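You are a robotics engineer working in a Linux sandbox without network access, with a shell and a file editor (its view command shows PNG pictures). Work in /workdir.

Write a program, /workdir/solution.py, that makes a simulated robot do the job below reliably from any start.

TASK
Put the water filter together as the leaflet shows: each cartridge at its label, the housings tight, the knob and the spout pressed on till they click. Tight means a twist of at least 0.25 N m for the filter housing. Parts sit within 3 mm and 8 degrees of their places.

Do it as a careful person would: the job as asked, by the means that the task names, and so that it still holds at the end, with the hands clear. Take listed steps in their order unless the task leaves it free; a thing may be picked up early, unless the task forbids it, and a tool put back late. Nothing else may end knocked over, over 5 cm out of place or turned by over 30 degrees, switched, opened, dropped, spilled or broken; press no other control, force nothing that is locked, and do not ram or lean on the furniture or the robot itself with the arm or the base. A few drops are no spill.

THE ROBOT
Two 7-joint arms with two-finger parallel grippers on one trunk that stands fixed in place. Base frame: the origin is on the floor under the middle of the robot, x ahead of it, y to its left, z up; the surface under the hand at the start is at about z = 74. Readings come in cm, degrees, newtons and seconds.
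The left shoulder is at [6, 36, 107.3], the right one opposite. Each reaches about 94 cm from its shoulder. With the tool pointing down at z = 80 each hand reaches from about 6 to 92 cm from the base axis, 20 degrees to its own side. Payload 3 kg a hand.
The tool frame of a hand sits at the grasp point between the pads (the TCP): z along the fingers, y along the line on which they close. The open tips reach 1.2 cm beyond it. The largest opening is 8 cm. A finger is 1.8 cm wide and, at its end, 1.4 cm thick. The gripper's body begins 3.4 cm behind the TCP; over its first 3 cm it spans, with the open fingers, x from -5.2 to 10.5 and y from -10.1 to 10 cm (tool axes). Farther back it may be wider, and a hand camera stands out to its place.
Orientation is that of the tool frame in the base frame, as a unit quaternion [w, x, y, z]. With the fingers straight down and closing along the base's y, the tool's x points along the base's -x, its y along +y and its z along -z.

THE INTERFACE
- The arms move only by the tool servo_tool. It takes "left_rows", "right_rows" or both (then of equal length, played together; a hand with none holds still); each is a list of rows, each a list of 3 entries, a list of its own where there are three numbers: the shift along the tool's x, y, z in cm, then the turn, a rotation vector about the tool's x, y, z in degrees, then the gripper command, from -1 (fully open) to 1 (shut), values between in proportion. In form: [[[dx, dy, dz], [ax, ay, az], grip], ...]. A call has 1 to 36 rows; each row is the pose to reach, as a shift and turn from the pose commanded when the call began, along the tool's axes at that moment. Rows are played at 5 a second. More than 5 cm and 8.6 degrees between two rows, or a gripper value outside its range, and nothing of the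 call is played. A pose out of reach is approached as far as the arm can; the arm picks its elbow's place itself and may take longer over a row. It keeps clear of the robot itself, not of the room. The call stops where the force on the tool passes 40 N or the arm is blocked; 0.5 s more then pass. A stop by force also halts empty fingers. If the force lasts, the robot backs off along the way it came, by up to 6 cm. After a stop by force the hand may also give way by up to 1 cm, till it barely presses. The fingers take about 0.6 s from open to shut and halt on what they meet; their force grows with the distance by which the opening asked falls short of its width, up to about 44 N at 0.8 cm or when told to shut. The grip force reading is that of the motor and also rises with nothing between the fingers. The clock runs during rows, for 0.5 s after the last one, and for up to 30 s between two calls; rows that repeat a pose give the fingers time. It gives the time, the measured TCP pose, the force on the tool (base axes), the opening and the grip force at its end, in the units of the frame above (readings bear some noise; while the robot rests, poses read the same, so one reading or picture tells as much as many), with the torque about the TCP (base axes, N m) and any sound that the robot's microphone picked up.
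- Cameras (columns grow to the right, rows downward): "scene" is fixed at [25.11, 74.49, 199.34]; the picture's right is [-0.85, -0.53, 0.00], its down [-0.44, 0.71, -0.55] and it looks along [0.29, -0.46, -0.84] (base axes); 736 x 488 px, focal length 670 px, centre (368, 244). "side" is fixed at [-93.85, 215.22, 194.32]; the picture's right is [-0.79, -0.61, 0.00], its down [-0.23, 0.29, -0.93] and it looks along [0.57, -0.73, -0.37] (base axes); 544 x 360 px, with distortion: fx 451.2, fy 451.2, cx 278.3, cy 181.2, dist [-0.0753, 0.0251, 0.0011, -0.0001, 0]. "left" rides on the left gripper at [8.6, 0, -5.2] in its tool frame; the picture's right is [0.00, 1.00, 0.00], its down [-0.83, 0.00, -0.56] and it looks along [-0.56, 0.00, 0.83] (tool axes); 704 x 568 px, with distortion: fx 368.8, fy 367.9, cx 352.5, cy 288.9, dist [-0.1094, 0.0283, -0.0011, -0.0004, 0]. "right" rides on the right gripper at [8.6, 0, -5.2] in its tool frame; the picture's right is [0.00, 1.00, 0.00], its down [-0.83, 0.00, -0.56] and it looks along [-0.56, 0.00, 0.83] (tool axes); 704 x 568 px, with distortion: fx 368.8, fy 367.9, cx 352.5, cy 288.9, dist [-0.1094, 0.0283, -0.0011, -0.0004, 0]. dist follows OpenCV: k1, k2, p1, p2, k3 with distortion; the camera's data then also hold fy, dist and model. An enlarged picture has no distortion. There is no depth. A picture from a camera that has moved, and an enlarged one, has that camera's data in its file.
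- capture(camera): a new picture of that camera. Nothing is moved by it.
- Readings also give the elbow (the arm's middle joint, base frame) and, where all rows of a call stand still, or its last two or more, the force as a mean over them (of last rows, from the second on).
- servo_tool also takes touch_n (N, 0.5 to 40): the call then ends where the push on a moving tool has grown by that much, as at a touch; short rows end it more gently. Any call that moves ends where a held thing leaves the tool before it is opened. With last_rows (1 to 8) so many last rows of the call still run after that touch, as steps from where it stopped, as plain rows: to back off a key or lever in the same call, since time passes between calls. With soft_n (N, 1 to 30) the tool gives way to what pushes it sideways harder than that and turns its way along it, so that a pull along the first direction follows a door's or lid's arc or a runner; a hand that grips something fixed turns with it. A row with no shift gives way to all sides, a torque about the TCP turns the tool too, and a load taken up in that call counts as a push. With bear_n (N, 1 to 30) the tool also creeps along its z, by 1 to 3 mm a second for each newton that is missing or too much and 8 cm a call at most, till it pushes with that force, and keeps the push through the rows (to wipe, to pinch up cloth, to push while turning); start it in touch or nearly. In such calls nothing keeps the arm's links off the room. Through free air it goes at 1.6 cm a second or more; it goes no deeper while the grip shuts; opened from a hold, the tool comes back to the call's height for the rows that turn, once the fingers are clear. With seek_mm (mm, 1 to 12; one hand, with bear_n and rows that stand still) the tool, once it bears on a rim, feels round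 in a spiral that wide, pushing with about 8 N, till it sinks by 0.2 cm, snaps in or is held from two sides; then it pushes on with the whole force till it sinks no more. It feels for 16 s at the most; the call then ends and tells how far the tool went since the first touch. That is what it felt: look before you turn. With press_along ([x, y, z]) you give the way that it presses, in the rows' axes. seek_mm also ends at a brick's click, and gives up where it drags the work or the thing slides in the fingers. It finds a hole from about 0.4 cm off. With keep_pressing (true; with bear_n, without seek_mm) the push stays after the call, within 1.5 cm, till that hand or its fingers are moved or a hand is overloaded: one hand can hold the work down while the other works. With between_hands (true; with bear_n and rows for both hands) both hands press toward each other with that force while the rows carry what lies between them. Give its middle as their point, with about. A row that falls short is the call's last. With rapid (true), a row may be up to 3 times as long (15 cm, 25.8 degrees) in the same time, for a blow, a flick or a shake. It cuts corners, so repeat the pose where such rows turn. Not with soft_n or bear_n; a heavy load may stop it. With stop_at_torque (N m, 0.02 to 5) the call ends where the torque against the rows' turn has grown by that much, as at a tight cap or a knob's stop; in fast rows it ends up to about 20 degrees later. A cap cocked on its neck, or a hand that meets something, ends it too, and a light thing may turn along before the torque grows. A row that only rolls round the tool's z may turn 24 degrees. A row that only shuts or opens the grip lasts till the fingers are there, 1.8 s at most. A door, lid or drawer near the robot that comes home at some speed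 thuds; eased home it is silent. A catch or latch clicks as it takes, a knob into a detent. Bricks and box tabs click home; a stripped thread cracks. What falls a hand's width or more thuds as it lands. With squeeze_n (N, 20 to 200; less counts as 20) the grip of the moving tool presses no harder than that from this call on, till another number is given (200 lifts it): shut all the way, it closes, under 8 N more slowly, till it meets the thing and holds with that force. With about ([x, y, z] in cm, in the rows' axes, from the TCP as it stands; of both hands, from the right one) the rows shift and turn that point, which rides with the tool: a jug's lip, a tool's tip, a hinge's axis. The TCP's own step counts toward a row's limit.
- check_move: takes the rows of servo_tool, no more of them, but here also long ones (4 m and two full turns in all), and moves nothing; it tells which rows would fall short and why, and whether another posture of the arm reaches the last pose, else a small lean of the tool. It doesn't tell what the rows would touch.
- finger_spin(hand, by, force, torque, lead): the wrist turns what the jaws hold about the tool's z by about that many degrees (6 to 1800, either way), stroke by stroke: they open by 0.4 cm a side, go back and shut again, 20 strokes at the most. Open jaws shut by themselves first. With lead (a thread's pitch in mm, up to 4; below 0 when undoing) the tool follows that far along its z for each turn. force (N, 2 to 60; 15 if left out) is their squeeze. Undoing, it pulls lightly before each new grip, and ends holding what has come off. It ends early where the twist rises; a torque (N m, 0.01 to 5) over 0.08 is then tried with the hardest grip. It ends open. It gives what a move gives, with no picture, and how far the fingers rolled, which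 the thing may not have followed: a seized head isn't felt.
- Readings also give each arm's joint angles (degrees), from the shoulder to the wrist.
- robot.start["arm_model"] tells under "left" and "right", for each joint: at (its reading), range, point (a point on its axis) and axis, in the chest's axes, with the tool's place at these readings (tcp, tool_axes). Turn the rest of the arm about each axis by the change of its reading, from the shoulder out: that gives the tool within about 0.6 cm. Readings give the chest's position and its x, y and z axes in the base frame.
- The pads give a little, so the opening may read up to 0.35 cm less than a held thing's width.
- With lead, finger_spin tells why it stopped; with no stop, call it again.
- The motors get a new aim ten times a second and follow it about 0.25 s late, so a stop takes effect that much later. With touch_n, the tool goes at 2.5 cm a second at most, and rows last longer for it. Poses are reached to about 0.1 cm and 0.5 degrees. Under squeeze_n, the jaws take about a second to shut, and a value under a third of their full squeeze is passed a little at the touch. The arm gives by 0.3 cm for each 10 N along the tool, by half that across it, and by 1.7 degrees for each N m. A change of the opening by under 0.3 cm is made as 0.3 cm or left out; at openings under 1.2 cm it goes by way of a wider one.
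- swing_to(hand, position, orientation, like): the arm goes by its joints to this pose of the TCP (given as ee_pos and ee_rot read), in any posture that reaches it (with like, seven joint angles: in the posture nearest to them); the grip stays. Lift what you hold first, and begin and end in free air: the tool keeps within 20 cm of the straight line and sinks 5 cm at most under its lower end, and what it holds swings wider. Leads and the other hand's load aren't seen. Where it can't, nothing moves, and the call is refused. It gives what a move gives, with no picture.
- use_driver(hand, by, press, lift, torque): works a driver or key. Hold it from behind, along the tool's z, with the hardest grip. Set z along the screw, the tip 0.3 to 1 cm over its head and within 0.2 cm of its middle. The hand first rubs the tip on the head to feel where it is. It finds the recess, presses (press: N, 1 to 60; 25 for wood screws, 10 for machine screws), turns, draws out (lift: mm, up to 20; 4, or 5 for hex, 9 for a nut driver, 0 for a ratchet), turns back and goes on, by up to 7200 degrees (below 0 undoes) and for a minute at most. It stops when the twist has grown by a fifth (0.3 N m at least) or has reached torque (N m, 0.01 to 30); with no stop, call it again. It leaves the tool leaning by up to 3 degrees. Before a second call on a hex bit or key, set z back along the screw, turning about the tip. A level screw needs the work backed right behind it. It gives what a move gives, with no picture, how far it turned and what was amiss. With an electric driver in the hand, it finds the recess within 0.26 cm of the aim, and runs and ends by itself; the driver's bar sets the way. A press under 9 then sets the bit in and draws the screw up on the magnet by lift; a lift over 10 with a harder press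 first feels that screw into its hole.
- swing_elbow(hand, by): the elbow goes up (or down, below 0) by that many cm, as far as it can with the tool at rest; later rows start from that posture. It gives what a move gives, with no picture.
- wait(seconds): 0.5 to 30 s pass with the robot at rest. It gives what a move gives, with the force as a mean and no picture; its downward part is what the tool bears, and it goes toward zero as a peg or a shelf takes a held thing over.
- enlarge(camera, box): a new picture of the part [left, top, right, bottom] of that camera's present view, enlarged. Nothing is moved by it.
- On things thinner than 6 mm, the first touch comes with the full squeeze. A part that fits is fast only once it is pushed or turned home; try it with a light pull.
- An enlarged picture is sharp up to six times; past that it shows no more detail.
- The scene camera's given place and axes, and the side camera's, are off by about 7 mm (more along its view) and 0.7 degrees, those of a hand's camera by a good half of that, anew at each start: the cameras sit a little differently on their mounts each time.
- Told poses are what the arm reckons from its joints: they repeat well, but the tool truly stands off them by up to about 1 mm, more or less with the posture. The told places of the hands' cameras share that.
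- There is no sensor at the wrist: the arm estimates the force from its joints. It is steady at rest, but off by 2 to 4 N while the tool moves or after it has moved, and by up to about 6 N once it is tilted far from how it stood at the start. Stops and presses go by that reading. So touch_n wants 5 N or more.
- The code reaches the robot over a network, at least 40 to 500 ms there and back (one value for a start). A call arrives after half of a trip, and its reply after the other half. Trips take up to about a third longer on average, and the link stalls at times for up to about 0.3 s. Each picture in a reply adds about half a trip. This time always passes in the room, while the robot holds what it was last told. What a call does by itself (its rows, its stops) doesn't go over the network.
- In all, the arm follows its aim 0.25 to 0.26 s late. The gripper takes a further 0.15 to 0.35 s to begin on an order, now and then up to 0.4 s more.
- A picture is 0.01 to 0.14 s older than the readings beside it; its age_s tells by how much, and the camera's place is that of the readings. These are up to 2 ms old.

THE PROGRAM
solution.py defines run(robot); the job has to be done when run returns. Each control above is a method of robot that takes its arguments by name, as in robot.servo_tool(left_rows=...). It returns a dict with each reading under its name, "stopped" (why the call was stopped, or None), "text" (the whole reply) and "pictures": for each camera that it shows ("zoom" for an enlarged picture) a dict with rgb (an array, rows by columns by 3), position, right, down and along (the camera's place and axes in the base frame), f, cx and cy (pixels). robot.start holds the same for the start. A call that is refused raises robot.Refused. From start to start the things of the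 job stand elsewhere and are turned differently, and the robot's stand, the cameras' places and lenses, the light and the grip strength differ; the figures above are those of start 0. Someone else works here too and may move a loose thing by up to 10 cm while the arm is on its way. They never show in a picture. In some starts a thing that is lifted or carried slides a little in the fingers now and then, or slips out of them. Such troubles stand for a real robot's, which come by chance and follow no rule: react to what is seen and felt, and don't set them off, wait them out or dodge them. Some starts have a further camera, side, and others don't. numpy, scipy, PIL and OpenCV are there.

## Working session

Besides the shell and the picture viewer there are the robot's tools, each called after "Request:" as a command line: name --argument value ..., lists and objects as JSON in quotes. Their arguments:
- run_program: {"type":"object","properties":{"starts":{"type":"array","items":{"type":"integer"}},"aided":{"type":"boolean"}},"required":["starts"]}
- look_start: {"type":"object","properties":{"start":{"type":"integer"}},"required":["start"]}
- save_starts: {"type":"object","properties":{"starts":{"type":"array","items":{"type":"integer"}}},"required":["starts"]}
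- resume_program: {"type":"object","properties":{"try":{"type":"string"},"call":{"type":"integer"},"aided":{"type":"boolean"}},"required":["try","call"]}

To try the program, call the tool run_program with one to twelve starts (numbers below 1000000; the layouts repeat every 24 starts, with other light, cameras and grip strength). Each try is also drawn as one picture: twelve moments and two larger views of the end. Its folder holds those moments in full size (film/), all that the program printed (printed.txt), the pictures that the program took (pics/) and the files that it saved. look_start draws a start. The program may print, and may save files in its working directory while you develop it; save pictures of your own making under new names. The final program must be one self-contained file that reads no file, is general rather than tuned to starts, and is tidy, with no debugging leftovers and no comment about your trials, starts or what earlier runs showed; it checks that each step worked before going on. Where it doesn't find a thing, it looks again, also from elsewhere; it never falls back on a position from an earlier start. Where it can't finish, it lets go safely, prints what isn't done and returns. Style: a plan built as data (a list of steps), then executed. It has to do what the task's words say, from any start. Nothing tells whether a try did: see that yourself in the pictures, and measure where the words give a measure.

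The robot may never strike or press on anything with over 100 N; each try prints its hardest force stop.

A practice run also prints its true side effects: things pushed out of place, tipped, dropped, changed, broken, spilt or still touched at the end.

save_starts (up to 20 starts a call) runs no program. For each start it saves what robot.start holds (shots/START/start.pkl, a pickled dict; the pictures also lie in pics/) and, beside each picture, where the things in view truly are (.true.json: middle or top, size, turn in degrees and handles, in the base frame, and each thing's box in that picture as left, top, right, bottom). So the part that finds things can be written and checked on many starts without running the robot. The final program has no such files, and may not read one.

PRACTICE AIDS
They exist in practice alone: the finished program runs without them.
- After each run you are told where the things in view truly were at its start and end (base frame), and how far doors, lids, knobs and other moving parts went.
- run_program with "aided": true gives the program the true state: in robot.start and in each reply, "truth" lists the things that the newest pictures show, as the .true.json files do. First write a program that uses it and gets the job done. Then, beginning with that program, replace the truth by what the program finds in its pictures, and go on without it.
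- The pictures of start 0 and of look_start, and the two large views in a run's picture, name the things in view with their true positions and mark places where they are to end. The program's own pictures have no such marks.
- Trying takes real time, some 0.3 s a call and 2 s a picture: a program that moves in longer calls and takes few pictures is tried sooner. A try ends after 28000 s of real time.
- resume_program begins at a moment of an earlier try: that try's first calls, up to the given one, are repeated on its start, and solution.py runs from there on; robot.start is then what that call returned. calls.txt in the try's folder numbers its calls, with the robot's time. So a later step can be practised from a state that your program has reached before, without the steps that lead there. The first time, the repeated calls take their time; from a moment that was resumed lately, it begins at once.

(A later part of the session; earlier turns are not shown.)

View /workdir/runs/039_start123/film.png

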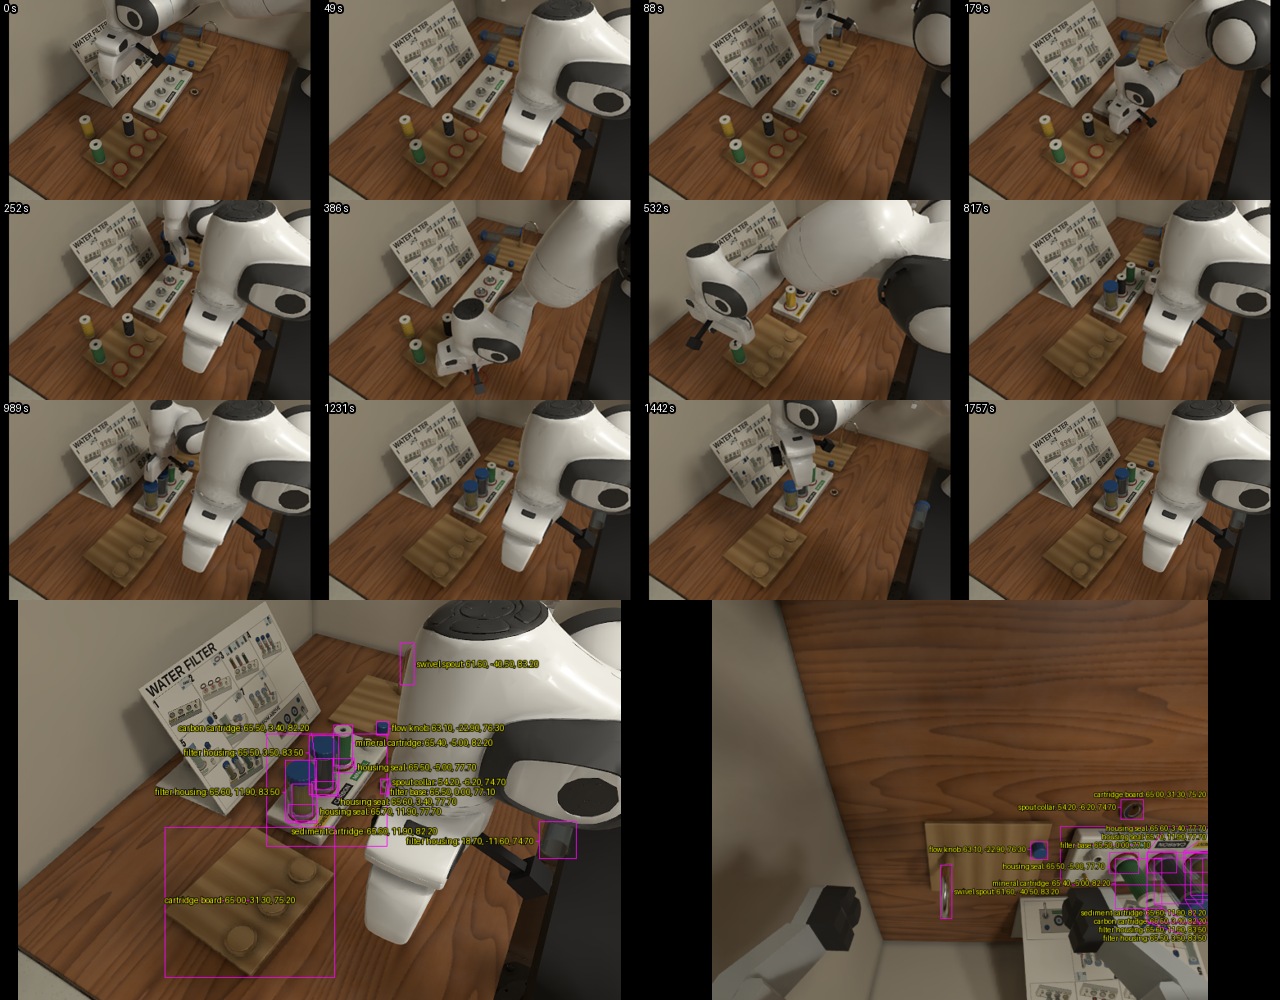

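```bash
cd /workdir; sed -n 255,290p runs/039_start123/log.txt | cut -c1-260; echo; sed -n 250,310p runs/039_start141/log.txt | cut -c1-230
```

```text
  928 c529    see_held housing [529] share 0.67 moved [-0.08 -0.    0.01] [ 0.   -0.13  0.  ]  est tilt 0.2 yaw 0.0
  928 c529    fit track_base base [529] share 0.86 moved [ 0.01 -0.01 -0.  ] [ 0.   -0.    0.04] at [65.6  -0.02 77.5 ]  yaw -89.9
  939 c533       servo r {'touch_n': 6} [65.62  3.5  88.86] F [1.1, -1.0, -3.2] w 5.68 gf 28.3 stopped in row 27 (right hand): the force on the tool changed by as much as was asked; the
  990 c534       finge r {'hand': 'right', 'by': 720, 'force': 25, 'torque': 0.4, 'lead': 3} [65.62  3.5  88.24] F [-1.3, -1.0, -0.5] w 7.17 gf 0.1  fingers rolled: 720.0
 1015 c535       finge r {'hand': 'right', 'by': 720, 'force': 25, 'torque': 0.4, 'lead': 3} [65.55  3.55 88.1 ] F [-1.3, -0.4, -0.6] w 7.17 gf 0.0 the twist at the wrist rose to the torque asked for fingers rolled: 188.0
 1029 c545       swing_to right [ 32.  35.   0.  85.  -4.  63. -56.] 
 1029 c546    fit track_base base [542, 546] share 0.86 moved [-0.15 -0.   -0.  ] [-0.   -0.   -0.71] at [65.45 -0.02 77.5 ]  yaw -90.6
 1029 c546    move set_down right housing [ 74.04 -50.95  76.85] cost 13.7 pick[tw 13 lean 9] put[tw 90 lean 9] [45.   8.3 76.9] 2.6s
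 1038 c549       swing_to right [ -3.  30.  -0. 102.   2.  51.  12.] 
 1041 c551       swing_to right [-10.  36.  -2.  93.   4.  54.  31.] 
 1046 c555    track housing [ 73.97 -50.74  76.85] tilt 90  0.6s
 1046 c555    move set_down right housing [ 73.97 -50.74  76.85] cost 13.5 pick[tw 15 lean 10] put[tw 90 lean 9] [45.   8.3 76.9] 2.7s
 1055 c559    fit confirm housing [559] share 0.51 moved [-0.02 -0.05 -0.  ] [-0.   0.  -0.7] at [ 73.95 -50.79  76.85]  
 1058 c560       servo r {'touch_n': 9} [ 78.11 -49.67  78.37] F [-1.2, -1.0, 0.2] w 7.17 gf 0.1 
 1059 c561       servo r {'touch_n': 7} [ 78.15 -49.75  76.8 ] F [-1.3, -1.1, -0.1] w 7.17 gf 0.1 
 1064 c565       servo r {'squeeze_n': 40} [ 78.07 -49.71  76.87] F [-0.5, -1.3, 0.5] w 5.58 gf 28.6 
 1065 c566       wait r {'seconds': 0.5} [ 78.07 -49.71  76.87] F [-0.6, -1.2, 0.5] w 5.58 gf 28.1 
 1078 c571       swing_to right [ 49.  17.   2. 108.  -8.  64. -35.] 
 1080 c572       servo r {} [45.49  8.85 84.61] F [-3.4, -0.6, -1.1] w 5.2 gf 27.4 stopped in row 9 (right hand): the force on the tool passed its limit at 40 N (the reading
 1080 c572    travel failed: the right hand was stopped on its way: stopped in row 9 (right hand): the force on the tool passed its limit at 40 N (the readings are from after the stop); the commanded pose is now the measured one
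 1080 c572  !!! housing tight on neck 3: the right hand was stopped on its way: stopped in row 9 (right hand): the force on the tool passed its limit at 40 N (the readings are from after the stop); the commanded pose is now the measured one
 1083 c573       servo r {'touch_n': 8} [45.45  8.86 87.77] F [-0.2, -1.8, -1.8] w 5.2 gf 28.2 
 1088 c575       servo r {} [ 59.5  -16.47  95.26] F [-1.5, -0.6, -0.7] w 0.0 gf 20.6 stopped in row 16 (right hand): the held thing left the tool; the commanded pose is now th
 1088 c575    travel failed: the right hand was stopped on its way: stopped in row 16 (right hand): the held thing left the tool; the commanded pose is now the measured one
 1096 c580       swing_to right [  6. -34.  -1. 152.  -2.  63.  -6.] 
 1141 c621    fit track_base base [585, 588, 591] share 0.87 moved [-0.   -0.05  0.  ] [ 0.    0.   -0.18] at [65.45 -0.07 77.5 ]  yaw -90.8
 1141 c621    standing_spout 0 [585, 588, 591] q 1.61 yaw -91.0 
 1141 c621  parts (16 s cpu, total 200)
 1141 c621       knob [ 63.09 -22.86  76.3 ] tilt 0 
 1141 c621       spout [ 65.09 -40.47  83.3 ] tilt 1 
 1141 c621       collar [54.23 -6.24 74.7 ] tilt 0 
 1141 c621  !!! housing tight on neck 3: no part for it can be taken
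 1209 c661    fit track_base base [626, 629, 632] share 0.88 moved [ 0.01 -0.    0.  ] [ 0. -0.  0.] at [65.45 -0.07 77.5 ]  yaw -90.8
 1209 c661    standing_spout 0 [626, 629, 632] q 1.59 yaw -91.3 
 1209 c661  parts (16 s cpu, total 225)
 1209 c661       knob [ 63.09 -22.87  76.3 ] tilt 0 

  988 c520    move roll right housing [ 68.53 -57.72  76.85] cost 22.7 pick[tw -90 lean 35] put[tw -90 lean 35] [ 71.82 -54.01  81.33] 6.7s
 1002 c527    track housing [ 68.68 -55.19  76.85] tilt 90  1.5s
 1002 c527    move roll right housing [ 68.68 -55.19  76.85] cost 16.7 pick[tw -105 lean 35] put[tw -104 lean 35] [ 68.13 -51.47  81.49] 4.3s
 1012 c531    fit confirm housing [531] share 0.52 moved [0.07 0.07 0.  ] [0. 0. 0.] at [ 68.75 -55.12  76.85]  
 1018 c534       servo r {'touch_n': 6} [ 68.07 -56.07  81.35] F [0.1, 0.5, 1.5] w 0.0 gf 23.5 stopped in row 6 (right hand): the force on the tool changed by as much as was asked; the 
 1019 c535       servo r {'touch_n': 6} [ 68.11 -55.95  81.37] F [-0.8, 1.0, 0.6] w 0.0 gf 23.1 stopped in row 3 (right hand): the force on the tool changed by as much as was asked; the 
 1024 c536       servo r {'bear_n': 7, 'press_along': [0.41, 0.41, 0.82]} [ 68.26 -51.4   80.97] F [1.9, -0.6, 5.3] w 0.0 gf 23.8 
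 1027 c537    move set_down right housing [ 68.81 -52.8   76.85] cost 23.3 pick[tw -2 lean 17] put[tw 89 lean 9] [48.    4.44 77.69] 1.0s
 1033 c540       swing_to right [-12.  22.  -1. 108.  -0.  56.  39.] 
 1041 c546    track housing [ 68.71 -53.35  76.85] tilt 90  0.8s
 1041 c546    move roll right housing [ 68.71 -53.35  76.85] cost 8.6 pick[tw -90 lean 35] put[tw -90 lean 35] [ 70.64 -50.07  81.5 ] 5.9s
 1050 c547    travel failed: the right hand has no free way to [ 73. -55.  87.]
 1050 c547  !!! housing tight on neck 3: the right hand has no free way to [ 73. -55.  87.]
 1060 c552       swing_to right [ -5. -35.  -0. 153.  -4.  61. -18.] 
 1075 c565    travel failed: the left hand has no free way to [ 78.  28. 106.]
 1082 c571       swing_to left [ -4. -47.  -0. 158.  -0.  69.  -4.] 
 1098 c584    travel failed: the right hand has no free way to [ 78. -32. 106.]
 1100 c587    fit track_base base [556, 559, 562] share 0.87 moved [-0.07 -0.07 -0.  ] [ 0.   -0.   -0.21] at [72.07 -2.34 77.5 ]  yaw -95.4
 1100 c587    standing_spout 0 [556, 559, 562] q 1.42 yaw -91.8 
 1100 c587  parts (8 s cpu, total 203)
 1100 c587       housing [ 68.71 -53.43  76.85] tilt 90 
 1100 c587       knob [ 58.45 -21.75  75.35] tilt 90 
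 1100 c587       spout [ 69.25 -41.23  83.3 ] tilt 1 
 1100 c587       collar [ 76.55 -41.49  75.9 ] tilt 0 
 1100 c587    move roll right housing [ 68.71 -53.43  76.85] cost 10.3 pick[tw 135 lean 35] put[tw 135 lean 35] [ 71.04 -50.23  81.36] 3.6s
 1127 c593       swing_to right [-10.  32.  -0.  99. -22.  55. -64.] 
 1127 c594    track housing [ 68.71 -53.36  76.85] tilt 90  0.7s
 1127 c594    move roll right housing [ 68.71 -53.36  76.85] cost 10.4 pick[tw 135 lean 35] put[tw 135 lean 35] [ 71.05 -50.16  81.36] 5.5s
 1142 c598    fit confirm housing [598] share 0.52 moved [-0.03  0.05  0.  ] [ 0.   0.  -0.4] at [ 68.68 -53.3   76.85]  
 1148 c601       servo r {'touch_n': 6} [ 70.91 -54.95  81.04] F [0.8, -0.1, 4.0] w 0.0 gf 21.9 stopped in row 7 (right hand): the force on the tool changed by as much as was asked; the 
 1150 c602       servo r {'touch_n': 6} [ 70.9  -54.86  81.06] F [0.4, -1.5, 3.6] w 0.0 gf 22.1 stopped in row 4 (right hand): the force on the tool changed by as much as was asked; the 
 1155 c603       servo r {'bear_n': 7, 'press_along': [-0.05, -0.57, 0.82]} [ 71.14 -50.14  81.19] F [0.0, -0.2, 4.7] w 0.0 gf 21.8 
 1157 c604    move set_down right housing [ 68.76 -50.98  76.85] cost 16.0 pick[tw -2 lean 9] put[tw 89 lean 9] [48.   4.3 76.9] 1.4s
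 1166 c607       swing_to right [ -9.  29.  -2. 102.  -4.  56.   0.] 
 1174 c613    track housing [ 68.85 -51.68  76.85] tilt 90  0.8s
 1174 c613    move set_down right housing [ 68.85 -51.68  76.85] cost 17.5 pick[tw -2 lean 12] put[tw 89 lean 9] [48.   4.3 76.9] 1.5s
 1182 c617    fit confirm housing [617] share 0.57 moved [-0.01  0.08  0.  ] [-0.   -0.    0.01] at [ 68.84 -51.59  76.85]  
 1184 c618       servo r {'touch_n': 9} [ 73.16 -51.58  78.35] F [0.8, 0.5, 1.9] w 7.2 gf 0.1 
 1186 c619       servo r {'touch_n': 7} [ 73.21 -51.67  76.88] F [1.4, 1.4, -1.5] w 7.2 gf 0.0 stopped in row 5 (right hand): the force on the tool changed by as much as was asked; the 
 1187 c620       servo r {'touch_n': 7} [ 73.22 -51.64  76.91] F [1.4, 3.4, 0.1] w 7.2 gf 0.0 
 1192 c624       servo r {'squeeze_n': 40} [ 73.18 -51.66  76.83] F [3.4, 8.2, 2.3] w 5.51 gf 29.9 
 1193 c625       wait r {'seconds': 0.5} [ 73.16 -51.66  76.83] F [1.2, 7.8, 6.3] w 5.51 gf 30.0 
 1197 c628       servo r {} [ 72.91 -51.51  82.63] F [1.6, -0.4, -1.7] w 5.51 gf 29.8 stopped in row 3 (right hand): the force on the tool passed its limit at 40 N (the reading
 1197 c628    travel failed: the right hand was stopped on its way: stopped in row 3 (right hand): the force on the tool passed its limit at 40 N (the readings are from after the stop); the commanded pose is now the measured one
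 1197 c628  !!! housing tight on neck 3: the right hand was stopped on its way: stopped in row 3 (right hand): the force on the tool passed its limit at 40 N (the readings are from after the stop); the commanded pose is now the me
 1199 c629       servo r {'touch_n': 8} [ 72.96 -51.56  85.72] F [1.0, 0.5, -1.3] w 5.51 gf 29.9 
 1206 c632       servo r {'touch_n': 6} [ 73.22 -51.65  76.83] F [2.5, 0.9, 0.2] w 5.5 gf 29.5 stopped in row 14 (right hand): the force on the tool changed by as much as was asked; the
 1227 c648    travel failed: the left hand has no free way to [ 78.  28. 106.]
 1247 c666    travel failed: the right hand has no free way to [ 78. -32. 106.]
 1250 c669    fit track_base base [639, 642, 645] share 0.88 moved [ 0. -0. -0.] [ 0.   -0.    0.03] at [72.07 -2.34 77.5 ]  yaw -95.4
 1250 c669    standing_spout 0 [639, 642, 645] q 1.41 yaw -91.3 
 1250 c669  parts (11 s cpu, total 241)
 1250 c669       housing [ 68.85 -51.44  76.85] tilt 90 
 1250 c669       knob [ 58.4  -21.74  75.41] tilt 85 
 1250 c669       spout [ 69.27 -41.24  83.3 ] tilt 1 
 1250 c669       collar [ 76.57 -41.51  75.9 ] tilt 0 
 1250 c669    move set_down right housing [ 68.85 -51.44  76.85] cost 19.5 pick[tw -1 lean 12] put[tw 45 lean 9] [51.04  3.04 76.9 ] 1.2s
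 1277 c675    track housing [ 68.85 -51.43  76.85] tilt 90  1.0s
 1277 c675    move set_down right housing [ 68.85 -51.43  76.85] cost 19.1 pick[tw -2 lean 12] put[tw 45 lean 9] [51.04  3.04 76.9 ] 1.3s
 1285 c679    fit confirm housing [679] share 0.58 moved [ 0.    0.13 -0.  ] [0.   0.   0.24] at [ 68.85 -51.3   76.85]  
 1288 c680       servo r {'touch_n': 9} [ 73.24 -51.27  78.33] F [1.0, -0.8, 1.6] w 7.2 gf 0.2 
```

```bash
cd /workdir; cat src/90_job.py
```

```text
# ------------------------------------------------------------------------------------- the job

SETBACKS = 12
MOVES = 16
UNSEEN = [block((30, -200, 0), (200, 200, 92)), block((76, -200, 0), (200, 200, 101)),
          block((-100, -200, 0), (200, -52, 300))]
CLUTTER = block((30, -200, 0), (200, 200, 87))

# For the left hand, and mirrored for the right: a target from the base's middle, distance, twist and slant.
SURVEY = [((0, 30, -2), 48, 0, 20), ((2, 36, -2), 45, 45, 32), ((2, 20, -2), 45, -35, 30), ((11, 30, -2), 40, 0, 18),
          ((-18, 20, -2), 45, 0, 8)]
CALIBRATION = [((-2.5, 2, 0), *way)
               for way in ((36, 0, 20), (27, -50, 35), (28, 35, 35), (20, 0, 30), (22, -20, 12), (30, -85, 28))]


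class Job:
    def __init__(self, robot):
        self.arms = [Arm(robot, name) for name in ("left", "right")]
        self.scene = Scene()
        self.cartridges = None
        self.lost = True
        self.done = []

    def make_room(self, arm, solids):
        for other in self.arms:
            if other is not arm:
                other.park(solids)

    def tour(self, arm, poses, solids, enough=None):
        """The views from those of these poses that the arm gets to."""
        self.make_room(arm, solids)
        views = []
        for pose in poses:
            if len(views) != enough:
                with suppress(Setback):
                    arm.travel(pose, solids)
                    if arm.opening < FULL_OPENING:
                        arm.grip(FULL_OPENING)
                    views.append(arm.look())
        return views

    def unseen(self):
        """The room to keep out of while it is not known where things are."""
        return UNSEEN if self.cartridges is None else self.scene.solids() + UNSEEN[:1]

    def round_base(self, arm, ways):
        return [viewpoint(self.scene.base.p + np.multiply(target, (1, arm.side, 1)), distance, arm.side * twist, slant)
                for target, distance, twist, slant in ways]

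    def survey(self):
        """Looks over the whole table with both hands and finds everything anew."""
        scene, views, solids = self.scene, [], self.unseen()
        for arm in self.arms:
            views += self.tour(arm, [viewpoint(np.array([68, 4 * arm.side, BASE_TOP]), 46, 0, 25)], solids)
            if self.cartridges is None:
                scene.spot_base(views)
            views += self.tour(arm, self.round_base(arm, SURVEY), solids)
        scene.find_fixtures(views)
        if self.cartridges is None:
            self.cartridges = scene.read_labels(self.calibrate(self.arms[1], views)
                                                + self.calibrate(self.arms[0], views))
        scene.find_base(views)
        scene.refit_fixtures(views)
        scene.find_parts(views)
        self.lost = False

    def calibrate(self, arm, surveyed):
        """Calibrates the hand's camera on the base's labels, seen from several sides; gives those views."""
        scene = self.scene
        spout = Thing(SPOUT, scene.fixtures[SPOUT_BOARD].times(level(*HOLDER + SPOUT.half * Z)))
        views = self.tour(arm, self.round_base(arm, CALIBRATION), scene.solids() + spout.solids() + [CLUTTER])
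        if len(views) < 4:
            raise Setback(f"the {arm.name} hand can't look at the base from enough sides")
        scene.calibrate(arm, views, [view for view in surveyed if view.arm is arm])
        return views

    def inspect(self, arm, thing, without):
        """Two close views of a part, from different sides."""
        poses = viewpoints(arm, thing.balls[::3, :3], self.scene.solids(), self.scene.solids(without), 4)
        return self.tour(arm, poses, self.scene.solids(), 2)

    def kind_for(self, step):
        return step.kind or self.cartridges[np.argmin(length(np.array(NECKS) - step.seat))]

    def choose(self, steps, parts, near=None):
        """The best next move and what makes it: to a step's seat if that can be, else toward a better grip.

        The near arm is favoured.
        """
        def best(planner, kinds, *seat):
            moves = [move for arm, part in product(self.arms, parts) if part.shape in kinds
                     for move in planner(self.scene, arm, part, *seat)]
            return min(moves, key=lambda move: move.cost - 2 * (move.arm is near), default=None)

        direct = ((mending_moves, self.mend), (moves_to_seat, self.fit), (standing_moves, self.stand))
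        for (planner, make), step in product(direct, steps):
            if move := best(planner, [self.kind_for(step)], self.scene.base.times(level(*step.seat + step.rest * Z))):
                return move, partial(make, step)
        for planner, make in ((moves_to_table, self.set_down), (hopping_moves, self.hop), (rolling_moves, self.roll)):
            if move := best(planner, [self.kind_for(step) for step in steps]):
                return move, make
        raise Setback("no part for it can be taken")

    def reach(self, move):
        """Goes over the part and sees that it is still there; gives the tool's pose at it."""
        arm, part = move.arm, move.part
        grip = part.pose.inverse().times(move.pick)
        arm.grip(move.opening)
        arm.travel(move.pick.shifted(RISES[-1] * way_up(move.pick.R)), self.scene.solids())
        self.scene.confirm(part, arm.look())
        return part.pose.times(grip)

    def straddle(self, move):
        """Brings the open fingers down on either side of the part."""
        arm, kind = move.arm, move.part.shape
        pick = self.reach(move)
        if arm.creep(pick.shifted(1.5 * way_up(pick.R)), 0.5, 9) and arm.creep(pick, 0.4, 7):
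            arm.settle(pick)
        elif length(arm.pose.p - pick.p) > 0.3:
            arm.shunned.append(pick)
            raise Setback(f"the fingers met something on their way to the {kind.name}")

    def take(self, move):
        """Goes to the part and grips it."""
        arm, part, kind = move.arm, move.part, move.part.shape
        planned = part.pose.p
        self.straddle(move)
        (take_low if kind is SEAL or kind is SPOUT and part.tilt > 60 else take_firmly)(arm, kind)
        held = arm.pose.inverse().times(part.pose)
        held.p[1] = move.pick.local(planned)[1]
        arm.held, arm.source = Thing(kind, held), move._replace(pick=arm.pose)
        self.scene.loose.remove(part)

    def lift(self, arm):
        arm.line(arm.pose.shifted((6.5 if arm.held.shape is SPOUT else 2.5) * way_up(arm.pose.R)), step=0.5)
        check_hold(arm)

    def line_up(self, arm, put, step):
        """Brings the held part right over its seat, by pictures of both; gives the tool's pose at the seat."""
        scene = self.scene
        seat, hover = level(*step.seat + step.rest * Z), (step.entry - step.rest + 1.5) * Z
        goal = scene.base.times(aim(arm, put, seat))
        arm.travel(goal.shifted(hover + 2 * Z), scene.solids(), step=2.5)
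        for _ in range(4):
            check_hold(arm)
            view = arm.look()
            if arm.held.shape is not SPOUT:
                see_held(arm, view)
            if arm.held.shape is not SEAL:
                view = view.without([arm.pose.place(arm.held.balls[:, :3])])
            scene.track_base([view], scene.solids())
            goal = scene.base.times(aim(arm, put, seat))
            off = length(goal.shifted(hover).p - arm.pose.p)
            arm.line(goal.shifted(hover), step=1)
            if off < 0.4:
                break
        arm.settle(goal.shifted(hover))
        return goal

    def fit(self, step, move):
        """Takes the part, fits it and sees that it sits."""
        arm = move.arm
        put = self.scene.base.inverse().times(move.put)
        self.take(move)
        goal = self.scene.base.times(aim(arm, put, level(*step.seat + step.rest * Z)))
        if length((goal.p - arm.pose.p)[:2]) < 0.4 and step.kind is not SPOUT:
            goal = Pose(np.append(arm.pose.p[:2], goal.p[2]), arm.pose.R)
            arm.line(goal.shifted(0.7 * Z), step=0.15, touch_n=6)
            step.fit(arm, goal)
        else:
            self.lift(arm)
            step.fit(arm, self.line_up(arm, put, step))
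        if arm.held:
            let_go(arm, step.entry + 3)
        self.check(arm, step)

    def mend(self, step, move):
        """Gets a seal that lies on its neck to drop round it."""
        self.straddle(move)
        across = move.put.R[:, 1]
        work_down(move.arm, move.put,
                  across * np.sign(across @ (move.pick.p - move.put.p + 3 * move.part.pose.R[:, 2])))
        self.scene.loose.remove(move.part)
        self.check(move.arm, step)

    def carry(self, move):
        """Takes the part and brings it over the place where the move ends; gives the tool's pose at that place."""
        arm, target = move.arm, move.put.times(move.pick.inverse()).times(move.part.pose)
        self.take(move)
        self.lift(arm)
        arm.travel(move.put.shifted(3.5 * Z), self.scene.solids(), step=2.5)
        see_held(arm, arm.look())
        goal = aim(arm, move.put, target)
        arm.line(goal.shifted(3 * Z), step=1)
        return goal

    def set_down(self, move):
        """Sets the part on the table, to be taken anew."""
        arm, kind = move.arm, move.part.shape
        lower(arm, self.carry(move))
        self.scene.loose.append(Thing(kind, at_rest(kind, arm.pose.times(arm.held.pose))))
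        let_go(arm, RISES[-1])

    def stand(self, step, move):
        """Stands the fallen spout loosely in its socket, to be taken anew from above."""
        arm = move.arm
        slip_in(arm, self.carry(move))
        self.scene.loose.append(Thing(SPOUT, arm.pose.times(arm.held.pose)))
        let_go(arm, 0)
        arm.line(arm.pose.shifted(-6 * arm.pose.R[:, 2]), step=1.2)

    def hop(self, move):
        """Lifts a seal off its peg and lays it on the table, where a finger can get inside it."""
        arm = move.arm
        self.straddle(move)
        take_lightly(arm)
        over = arm.pose.shifted(RISES[1] * Z)
        across = [over, over.shifted((move.put.p - over.p) * (1, 1, 0)), move.put]
        if not arm.play(arm.along([arm.pose, over], 0.9, 6) + arm.along(across, 3, 6) + [move.put]):
            raise Setback("the hand was stopped on its way with the seal")
        arm.grip(move.opening)
        arm.line(arm.pose.shifted(RISES[-1] * Z))
        move.part.pose = at_rest(SEAL, level(*move.put.p))

    def roll(self, move):
        """Rolls a lying part a little way under the shut fingers."""
        arm, stroke = move.arm, move.put.p - move.pick.p
        pick = self.reach(move)
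        arm.line(pick.shifted(1.5 * way_up(pick.R)), step=1)
        arm.line(pick.shifted(0.4 * Z), step=0.3)
        arm.creep(pick.shifted(-0.7 * Z), 0.2, 6)
        arm.play([arm.pose] * 4 + arm.between(arm.pose, arm.pose.shifted(stroke), 0.25, 6),
                 bear_n=7, press_along=downward(arm))
        arm.line(arm.pose.shifted(4 * Z), step=0.5)
        move.part.pose = move.part.pose.shifted(stroke / 2)

    def check(self, arm, step):
        """Looks at the base and the fitted part. Any but a seal or a cartridge has been felt to be home."""
        scene, kind = self.scene, self.kind_for(step)
        part = Thing(kind, level(*step.seat))
        scene.fitted.append(part)
        self.done.append(step.name)
        views = self.inspect(arm, Thing(kind, scene.base.times(part.pose)), part)
        try:
            scene.track_base(scene.masked(views), scene.solids())
        except Setback:
            self.lost = True
        if kind is SEAL or kind in CARTRIDGES:
            try:
                scene.check_seat(part, views)
            except Setback:
                del scene.fitted[-1], self.done[-1]
                raise

    def advance(self, steps):
        """Makes one move toward these steps."""
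        if self.lost:
            self.survey()
        move, _ = self.choose(steps, self.scene.loose)
        self.scene.track(move.part, self.inspect(move.arm, move.part, move.part))
        try:
            move, make = self.choose(steps, [move.part], move.arm)
        except Setback:
            return
        self.make_room(move.arm, self.scene.solids())
        make(move)

    def put_back(self, arm):
        """Lowers the held part where it was taken, or right below the hand if it is fast or there is no way there."""
        check_hold(arm)
        try:
            if not arm.line(arm.pose.shifted(3 * Z), step=0.4, touch_n=8):
                raise Setback(f"the {arm.held.shape.name} is fast")
            arm.travel(arm.source.pick.shifted(4.5 * Z), self.scene.solids(), step=2.5)
        except Setback:
            check_hold(arm)
            lower(arm, arm.pose.shifted((TABLE - arm.pose.p[2]) * Z))
        else:
            (slip_in if arm.held.shape is SPOUT else lower)(arm, arm.source.pick)

    def recover(self):
        """Frees the hands and gets them clear of the table."""
        self.lost = True
        for arm in self.arms:
            if arm.held:
                with suppress(Setback):
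                    self.put_back(arm)
            with suppress(Setback):
                if arm.held:
                    let_go(arm, RISES[-1])
                elif arm.pose.p[2] < 92:
                    arm.grip(min(arm.width + 1.2, FULL_OPENING))
                    arm.line(arm.pose.shifted(4 * way_up(arm.pose.R)), step=1.2)

    def carry_out(self, panel):
        """Does the steps of one panel of the leaflet, in any order; tells whether all are done."""
        setbacks = 0
        for _ in range(MOVES * len(panel)):
            steps = [step for step in panel if step.name not in self.done]
            if not steps or setbacks >= SETBACKS:
                break
            try:
                self.advance(steps)
            except (Setback, ValueError) as setback:
                print(f"{steps[0].name}: {setback}")
                setbacks += 1
                self.recover()
        return all(step.name in self.done for step in panel)


def run(robot):
    job = Job(robot)
    for _, panel in groupby(PLAN, key=lambda step: step.panel):
        if not job.carry_out(list(panel)):
            print("Not done:", "; ".join(step.name for step in PLAN if step.name not in job.done))
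            break
    for arm in job.arms:
        with suppress(Setback):
            arm.park(job.scene.solids() or UNSEEN)
```

```bash
cd /workdir; cat src/20_arm.py; grep -n "^57[0-5]\b\|^ *57[0-5]\b" runs/039_start123/calls.txt | cut -c1-400
```

```text
# ---------------------------------------------------------------------------------------- arms

FULL_OPENING = 8.0
TIP = 1.2
CAMERA_PLACE = np.array([8.6, 0.0, -5.2])
CAMERA_LEAN = 34.2
PARKED = np.array([36.0, 38.0, 108.0])                  # the left hand's place while the right one works
REST_POSTURE = [0, -47, 0, 158, 0, 69, 0]
EASY_LOW = (-180, -180, -180, 38, -125, 6, -360)        # within these the elbow and the wrist stay bent
EASY_HIGH = (180, 180, 180, 180, 125, 180, 360)


def finger_balls(opening):
    """Both fingers as balls (x, y, z, radius) in the tool's axes; a radius includes its margin."""
    balls = []
    for z, x, side, share in product(np.linspace(TIP, -3.4, 7), (-0.9, 0, 0.9), (-1, 1), (0, 0.5, 1)):
        thickness = np.interp(-z, (0.9, 2.5), (1.5, 2.7))
        balls.append((x, side * (opening / 2 + share * thickness), z, 0.08 if z > -1 else 0.25))
    return np.array(balls)


def body_balls():
    """The gripper's body, its camera and the wrist's last link."""
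    across = np.linspace(-9.5, 9.5, 13)
    return np.vstack([
        lattice((-1.3, 0, 1.3), across, (-4.2,), (1.3,)),
        lattice((-1.2, 1.2), across * 0.93, (-6.2, -9.2), (2.1,)),
        lattice((-4.6,), (-1.2, 0, 1.2), (-4.7, -6.2, -7.6), (1.3,)),
        lattice((8.7, 10.1), (-0.7, 0.7), (-6.0, -7.4), (1.6,)),
        [(7, 0, -7.8, 1.6), (5, 0, -8.8, 1.6)],
        lattice((0,), (-6.5, 6.5), (-12.5,), (4.2,)),
        lattice((0,), (0,), (-13, -17, -21, -25), (5.5,)),
    ])


BODY_BALLS = body_balls()


def twist_of(R):
    """The tool's turn about the vertical, counted from fingers down with the camera behind."""
    quaternion = Rotation.from_matrix(R @ DOWN).as_quat()
    return np.degrees(2 * np.arctan2(quaternion[..., 2], quaternion[..., 3]))


def tool_axes(twist, pitch=0.0):
    """Fingers down, turned by twist, their tips swung away from the camera's side by pitch."""
    return turn(twist * Z) @ turn(-pitch * Y) @ DOWN


def viewpoint(target, distance, twist, slant):
    """The tool's pose from which its camera sees target, slanted from the vertical along twist."""
    R = tool_axes(twist, slant - CAMERA_LEAN)
    return Pose(target - R @ (CAMERA_PLACE + distance * turn(-CAMERA_LEAN * Y) @ Z), R)


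class Chain:
    """An arm's kinematics, for many poses at once. The left arm mirrors the right one."""

    def __init__(self, start, name):
        self.side = 1 if name == "left" else -1
        model = start["arm_model"][name]
        chest = Pose(np.array(start["chest position"]), np.array(start["chest axes"]).T)
        self.at = np.array(model["at"])
        self.low, self.high = np.array(model["range"]).T
        self.points = chest.place(model["point"])
        self.axes = unit(np.array(model["axis"]) @ chest.R.T)
        self.tool = chest.times(Pose(np.array(model["tcp"]), np.array(model["tool_axes"]).T))

    def forward(self, angles):
        """The joints' places and axes and the tool's pose."""
        R, shift = np.tile(np.eye(3), (len(angles), 1, 1)), np.zeros((len(angles), 3))
        points, axes = [], []
        for point, axis, change in zip(self.points, self.axes, (angles - self.at).T):
            points.append(R @ point + shift)
            axes.append(R @ axis)
            R = R @ turn(np.outer(change, axis))
            shift = points[-1] - R @ point
        return np.stack(points, 1), np.stack(axes, 1), Pose(R @ self.tool.p + shift, R @ self.tool.R)

    def twist(self, pose):
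        """The pose's twist, on the side of the full turn that the last joint can reach."""
        return wrap(twist_of(pose.R), bearing(pose.p - self.points[0]) - 45 * self.side)

    def nearer(self, angles, poses, weights):
        """The angles after one least-squares step toward a stack of poses, and how far off they were before."""
        points, axes, tool = self.forward(angles)
        error = np.hstack([(poses.p - tool.p) / 30, np.radians(turn_vector(poses.R @ tool.R.transpose(0, 2, 1)))])
        columns = np.concatenate([np.cross(axes, tool.p[:, None] - points) / 30, axes], 2) * weights[:, None]
        normal = columns.transpose(0, 2, 1) @ columns + 1e-3 * np.eye(6)
        change = np.degrees((columns @ np.linalg.solve(normal, error[..., None]))[..., 0]) * weights
        change *= np.minimum(1, 25 / (np.abs(change).max(1, keepdims=True) + 1e-9))
        return np.clip(angles + change, self.low, self.high), length(error)

    def solve(self, poses):
        """For a stack of poses: the joints' angles with the elbow up, and the room left in the joints."""
        facing = bearing(poses.p - self.points[0])
        angles = np.tile([0.0, 25, 0, 110, 0, 45, 0], (len(facing), 1))
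        angles[:, 0], angles[:, 6] = -self.side * facing, self.side * (self.twist(poses) - facing)
        for _ in range(16):
            angles, error = self.nearer(angles, poses, np.array([1, 1, 0.15, 1, 1, 1, 1]))
        room = np.minimum(angles - np.maximum(self.low, EASY_LOW), np.minimum(self.high, EASY_HIGH) - angles)
        return angles, np.where(error < 0.01, room.min(1), -1.0)

    def follow(self, angles, poses):
        """The angles at each of these poses, as the arm comes to them one by one with the least turning."""
        found = [np.array([angles])]
        for pose in poses:
            half_way = self.nearer(found[-1], stack([pose]), np.ones(7))[0]
            found.append(self.nearer(half_way, stack([pose]), np.ones(7))[0])
        return np.vstack(found[1:])

    def balls(self, angles):
        """Forearm and wrist as balls, the elbow's first: their centres (poses x balls x 3) and radii."""
        points, axes, _ = self.forward(angles)
        elbow, wrist, across = points[:, 3], points[:, 5], axes[:, 5]
        centres = [wrist + share * (elbow - wrist) for share in (1, 0.8, 0.6, 0.4, 0.2, 0)]
        centres += [wrist + side * 6.5 * across + share * (elbow - wrist) for side in (-1, 1) for share in (0, 0.2)]
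        return np.stack(centres, 1), np.array([11.5, 8.5, 7.5, 7, 6.5, 6.5, 6, 5.5, 6, 5.5])


def clearances(centres, radii, solids):
    """The gap between each set of balls and each solid (sets x solids), counted up to a few cm."""
    middle = centres.mean(1)
    extent = (length(centres - middle[:, None]) + radii).max(1)
    gaps = np.full((len(centres), len(solids)), 5.0)
    for k, solid in enumerate(solids):
        near = solid.distance(middle) < extent + 3
        if near.any():
            gaps[near, k] = (solid.distance(centres[near]) - radii).min(1)
    return gaps


def carried(poses, balls):
    """Balls that ride with the tool, at each of its poses."""
    return poses.p[:, None] + balls[:, :3] @ poses.R.transpose(0, 2, 1), balls[:, 3]


def tip_depth(R):
    """How high the tool stands over a floor that its fingertips just clear."""
    return np.abs(R[2]) @ (0.9, 0, TIP) + 0.12


def way_up(R):
    """The way up that keeps a thing midway between the fingers."""
    return unit(Z - R[..., 2:, 1] * R[..., 1])


class Arm:
    """One arm: its readings, its moves and its camera."""

    def __init__(self, robot, name):
        self.robot, self.name = robot, name
        self.chain = Chain(robot.start, name)
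        self.side = self.chain.side
        self.reply = robot.start
        self.opening = FULL_OPENING
        self.held = self.source = None
        self.mount, self.mounted = np.zeros(6), level(0, 0, 0)
        self.white = None
        self.clicked = False
        self.shunned = []

    def read(self, what):
        return self.reply[f"{self.name}_{what}"]

    @property
    def pose(self):
        w, x, y, z = self.read("ee_rot")
        return Pose(np.array(self.read("ee_pos")), Rotation.from_quat([x, y, z, w]).as_matrix())

    @property
    def width(self):
        return self.read("gripper_width")

    @property
    def lost_hold(self):
        return "left the tool" in (self.reply["stopped"] or "")

    def ask(self, control, **arguments):
        try:
            return getattr(self.robot, control)(**arguments)
        except self.robot.Refused as refusal:
            raise Setback(f"the {self.name} arm refused {control}: {refusal}") from None

    def order(self, control, **arguments):
        self.reply = self.ask(control, **arguments)
        self.clicked |= bool(re.search("heard.*(click|snap)", self.reply["text"]))

    def rows(self, poses):
        """The poses as rows; their turns count on past half a turn."""
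        here, grip, rows, last = self.pose, float(np.clip(1 - self.opening / 4, -1, 1)), [], np.zeros(3)
        for pose in poses:
            vector = turn_vector(here.R.T @ pose.R)
            last = min(vector, vector - 360 * unit(vector), key=lambda option: length(option - last))
            rows.append([here.local(pose.p).tolist(), last.tolist(), grip])
        return {f"{self.name}_rows": rows}

    def play(self, poses, **options):
        """Plays poses as rows; tells whether the last one was reached without a stop."""
        for _ in range(len(poses) // 36 + 6):
            self.order("servo_tool", **self.rows(poses[:36]), **options)
            if self.lost_hold and not self.held:
                # A seal's light hold may be told as lost when it is not; a picture decides that later.
                poses = poses[length(stack(poses[:36]).p - self.pose.p).argmin():]
            elif self.reply["stopped"] or "out of reach" in self.reply["text"]:
                break
            elif not (poses := poses[36:]):
                return True
        return False

    def between(self, start, goal, step, sweep):
        """Poses from start to goal; twist and lean change evenly, the way the wrist can go."""
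        twists = [self.chain.twist(pose) for pose in (start, goal)]
        if length(turn_vector(start.R.T @ goal.R)) < 20:
            twists[1] = wrap(twists[1], twists[0])
        leans = [turn_vector(pose.R @ tool_axes(twist).T) for pose, twist in zip((start, goal), twists)]
        turning = np.hypot(twists[1] - twists[0], 1.2 * length(leans[1] - leans[0]))
        count = int(np.ceil(max(length(goal.p - start.p) / step, turning / sweep, 1)))
        return [Pose(start.p + share * (goal.p - start.p),
                     turn(leans[0] + share * (leans[1] - leans[0])) @ tool_axes(np.interp(share, (0, 1), twists)))
                for share in np.arange(1, count + 1) / count]

    def along(self, way, step, sweep):
        return [pose for start, goal in zip(way, way[1:]) for pose in self.between(start, goal, step, sweep)]

    def line(self, goal, step=2.0, **options):
        return self.play(self.between(self.pose, goal, step, 6) + [goal], **options)

    def creep(self, goal, step, touch):
        """Goes toward goal till it feels a touch twice at one place; tells whether it got there."""
        for _ in range(4):
            before = self.pose.p
            if self.line(goal, step, touch_n=touch):
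                return True
            if length(self.pose.p - before) < 0.2:
                break
        return False

    def settle(self, goal):
        """Takes out what is left between the tool and its goal."""
        for _ in range(3):
            if length(self.pose.p - goal.p) > 0.055 or length(turn_vector(goal.R.T @ self.pose.R)) > 0.4:
                self.line(goal)

    def grip(self, opening, **options):
        self.opening = opening
        self.play([self.pose], **options)

    def remount(self, mount):
        """Takes note of how far the camera is shifted and turned from its told place."""
        self.mount, self.mounted = mount.copy(), level(0, 0, 0).nudged(mount)

    def look(self):
        height, width = self.robot.start["pictures"][self.name]["rgb"].shape[:2]
        return View(self.ask("enlarge", camera=self.name, box=[0, 0, width, height])["pictures"]["zoom"], self)

    def pause(self, seconds=0.5):
        self.order("wait", seconds=seconds)

    def reaches(self, way):
        """Asks the robot whether it can follow these poses from where it stands."""
        poses = self.along([self.pose] + way, 25, 30)
        return len(poses) <= 36 and "hand would fall short" not in self.ask("check_move", **self.rows(poses))["text"]

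    def gaps(self, poses, solids, opening):
        """For a stack of poses: the gaps of the fingers and of the rest, and the joints' room."""
        angles, room = self.chain.solve(poses)
        solids = solids + [post(PARKED * (1, -self.side, 1) - 5 * Z, 14, 60)]
        fingers = clearances(*carried(poses, finger_balls(opening)), solids)
        rest = np.minimum(clearances(*carried(poses, BODY_BALLS), solids),
                          clearances(*self.chain.balls(angles), solids))
        return fingers, rest, room

    def strain(self, poses, solids, opening, rises=(0,)):
        """How awkward each of a stack of poses is, and the way up from it; infinite for what can't be done."""
        cost = (angle_between(poses.R[:, :, 2], -Z) / 45) ** 2
        for pose in self.shunned:
            cost += 8 * ramp(length(turn_vector(poses.R @ pose.R.T)), 40, 10) * (length(poses.p - pose.p) < 8)
        for rise in rises:
            live = np.flatnonzero(cost < np.inf)
            if len(live):
                some = Pose(poses.p[live] + rise * way_up(poses.R[live]), poses.R[live])
                fingers, rest, room = self.gaps(some, solids, opening)
                tight = 2 * ramp(fingers, 0.7, 0) ** 2 + 3 * ramp(rest, 2.5, 0) ** 2
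                cost[live] += np.where((np.minimum(fingers, rest).min(1) < 0) | (room < 4), np.inf,
                                       (tight.sum(1) + 4 * ramp(room, 30, 4) ** 2) / len(rises))
        return cost

    def route(self, start, goal, solids):
        """The lowest free way up, across and down, if need be by way of a place nearer the robot."""
        def slack(poses):
            poses = stack(poses)
            fingers, rest, room = self.gaps(poses, solids, max(self.width, self.opening))
            load = clearances(*carried(poses, self.held.balls), solids) if self.held else fingers
            return np.where(room < 0, -9, np.hstack([fingers - 1.2, load - 0.95, rest - 0.7]).min(1))

        allowed = np.minimum(slack([start, goal]) - 0.25, 0)
        if allowed[1] < -8:
            return None
        floor = min(start.p[2], goal.p[2])
        margins = (1.5, 0, -0.5, -0.9)[not self.held:]
        ways = [(detour, rise, rise) for detour, rise in product((None, 0.75, 0.55), (0, 3, 6, 10, 14, 19, 25, 32))]
        for least, (detour, *rises) in product(margins, ways + list(product((0.75, 0.55), (14, 19, 25), (6,)))):
            over = [Pose(np.append(pose.p[:2], max(pose.p[2], floor + rise)), pose.R)
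                    for pose, rise in zip((start, goal), rises)]
            middle = []
            if detour:
                x, y, _ = (start.p + goal.p) / 2
                middle = [Pose(np.array([max(detour * x, 42), 0.7 * y, pose.p[2]]), pose.R) for pose in over]
            legs = [[start, over[0]], [over[0], *middle, over[1]], [over[1], goal]]
            limits = (min(allowed[0], least) if allowed[0] > -8 else -99, least, min(allowed[1], least))
            if all(slack(self.along(legs[k], 2.0, 8)).min() >= limits[k] for k in (1, 0, 2)):
                return [over[0], *middle, over[1], goal]
        return None

    def travel(self, goal, solids, step=4.0):
        """Goes to goal through free air, and halts wherever the elbow has to be brought back up."""
        self.straighten(solids)
        way = self.route(self.pose, goal, solids)
        if way is None or not self.reaches(way):
            self.shunned.append(goal)
            raise Setback(f"the {self.name} hand has no free way to {goal.p.round()}")
        poses = self.along([self.pose] + way, step, 7.5)
        while poses:
            strays = self.strays(self.chain.follow(self.read("joint angles"), poses[:30]), solids)
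            count = max(np.append(strays > 1, True).argmax(), 2)
            piece, poses = poses[:count], poses[count:]
            if not self.play(piece + piece[-1:]):
                if not self.lost_hold:
                    self.shunned.append(goal)
                raise Setback(f"the {self.name} hand was stopped on its way: {self.reply['stopped']}")
            self.straighten(solids)

    def strays(self, angles, solids):
        """How far the elbow is from its planned place at these angles, as a share of what the room there allows."""
        planned, radii = self.chain.balls(self.chain.solve(self.chain.forward(angles)[2])[0])
        allowed = np.clip(clearances(planned, radii, solids).min(1), 1.5, 5)
        return length(self.chain.balls(angles)[0] - planned)[:, 0] / allowed

    def swing_to(self, pose, angles):
        x, y, z, w = Rotation.from_matrix(pose.R).as_quat()
        self.order("swing_to", hand=self.name, position=pose.p.tolist(), orientation=[w, x, y, z], like=list(angles))

    def straighten(self, solids):
        """Brings the elbow back up, with the tool at rest, where it has strayed aside."""
        now, planned = np.array(self.read("joint angles")), self.chain.solve(stack([self.pose]))[0][0]
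        if self.strays(now[None], solids)[0] > 0.6:
            with suppress(Setback):
                if length(self.chain.forward((now + planned)[None] / 2)[2].p[0] - self.pose.p) < 1:
                    self.swing_to(self.pose, planned)
                else:
                    self.order("swing_elbow", hand=self.name, by=10)

    def unwind(self):
        """Rolls the tool about its own z till its last joint is back in the middle of its turn."""
        change = self.side * self.read("joint angles")[6]
        rolls = np.linspace(0, change, int(abs(change) / 15) + 2)
        self.play([self.pose.nudged(np.array([0, 0, 0, 0, 0, roll])) for roll in [*rolls[1:], change]])

    def park(self, solids):
        place = Pose(PARKED * (1, self.side, 1), DOWN)
        if length(self.pose.p - place.p) > 1:
            for _ in range(3):
                with suppress(Setback):
                    self.travel(place, solids)
                if length(self.pose.p - place.p) < 15:
                    break
                self.line(self.pose.shifted(6 * unit(place.p - self.pose.p)), step=1, touch_n=9)
            else:
                raise Setback(f"the {self.name} hand can't be drawn back")
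            twisted = np.abs(np.subtract(self.read("joint angles"), REST_POSTURE)).max() > 40
            if twisted or length(self.pose.p - place.p) > 1:
                self.swing_to(place, REST_POSTURE)

570:570 1076.2 s servo_tool
571:571 1078.0 s swing_to
572:572 1080.3 s servo_tool
573:573 1082.7 s servo_tool
574:574 1083.9 s check_move
575:575 1087.7 s servo_tool
```

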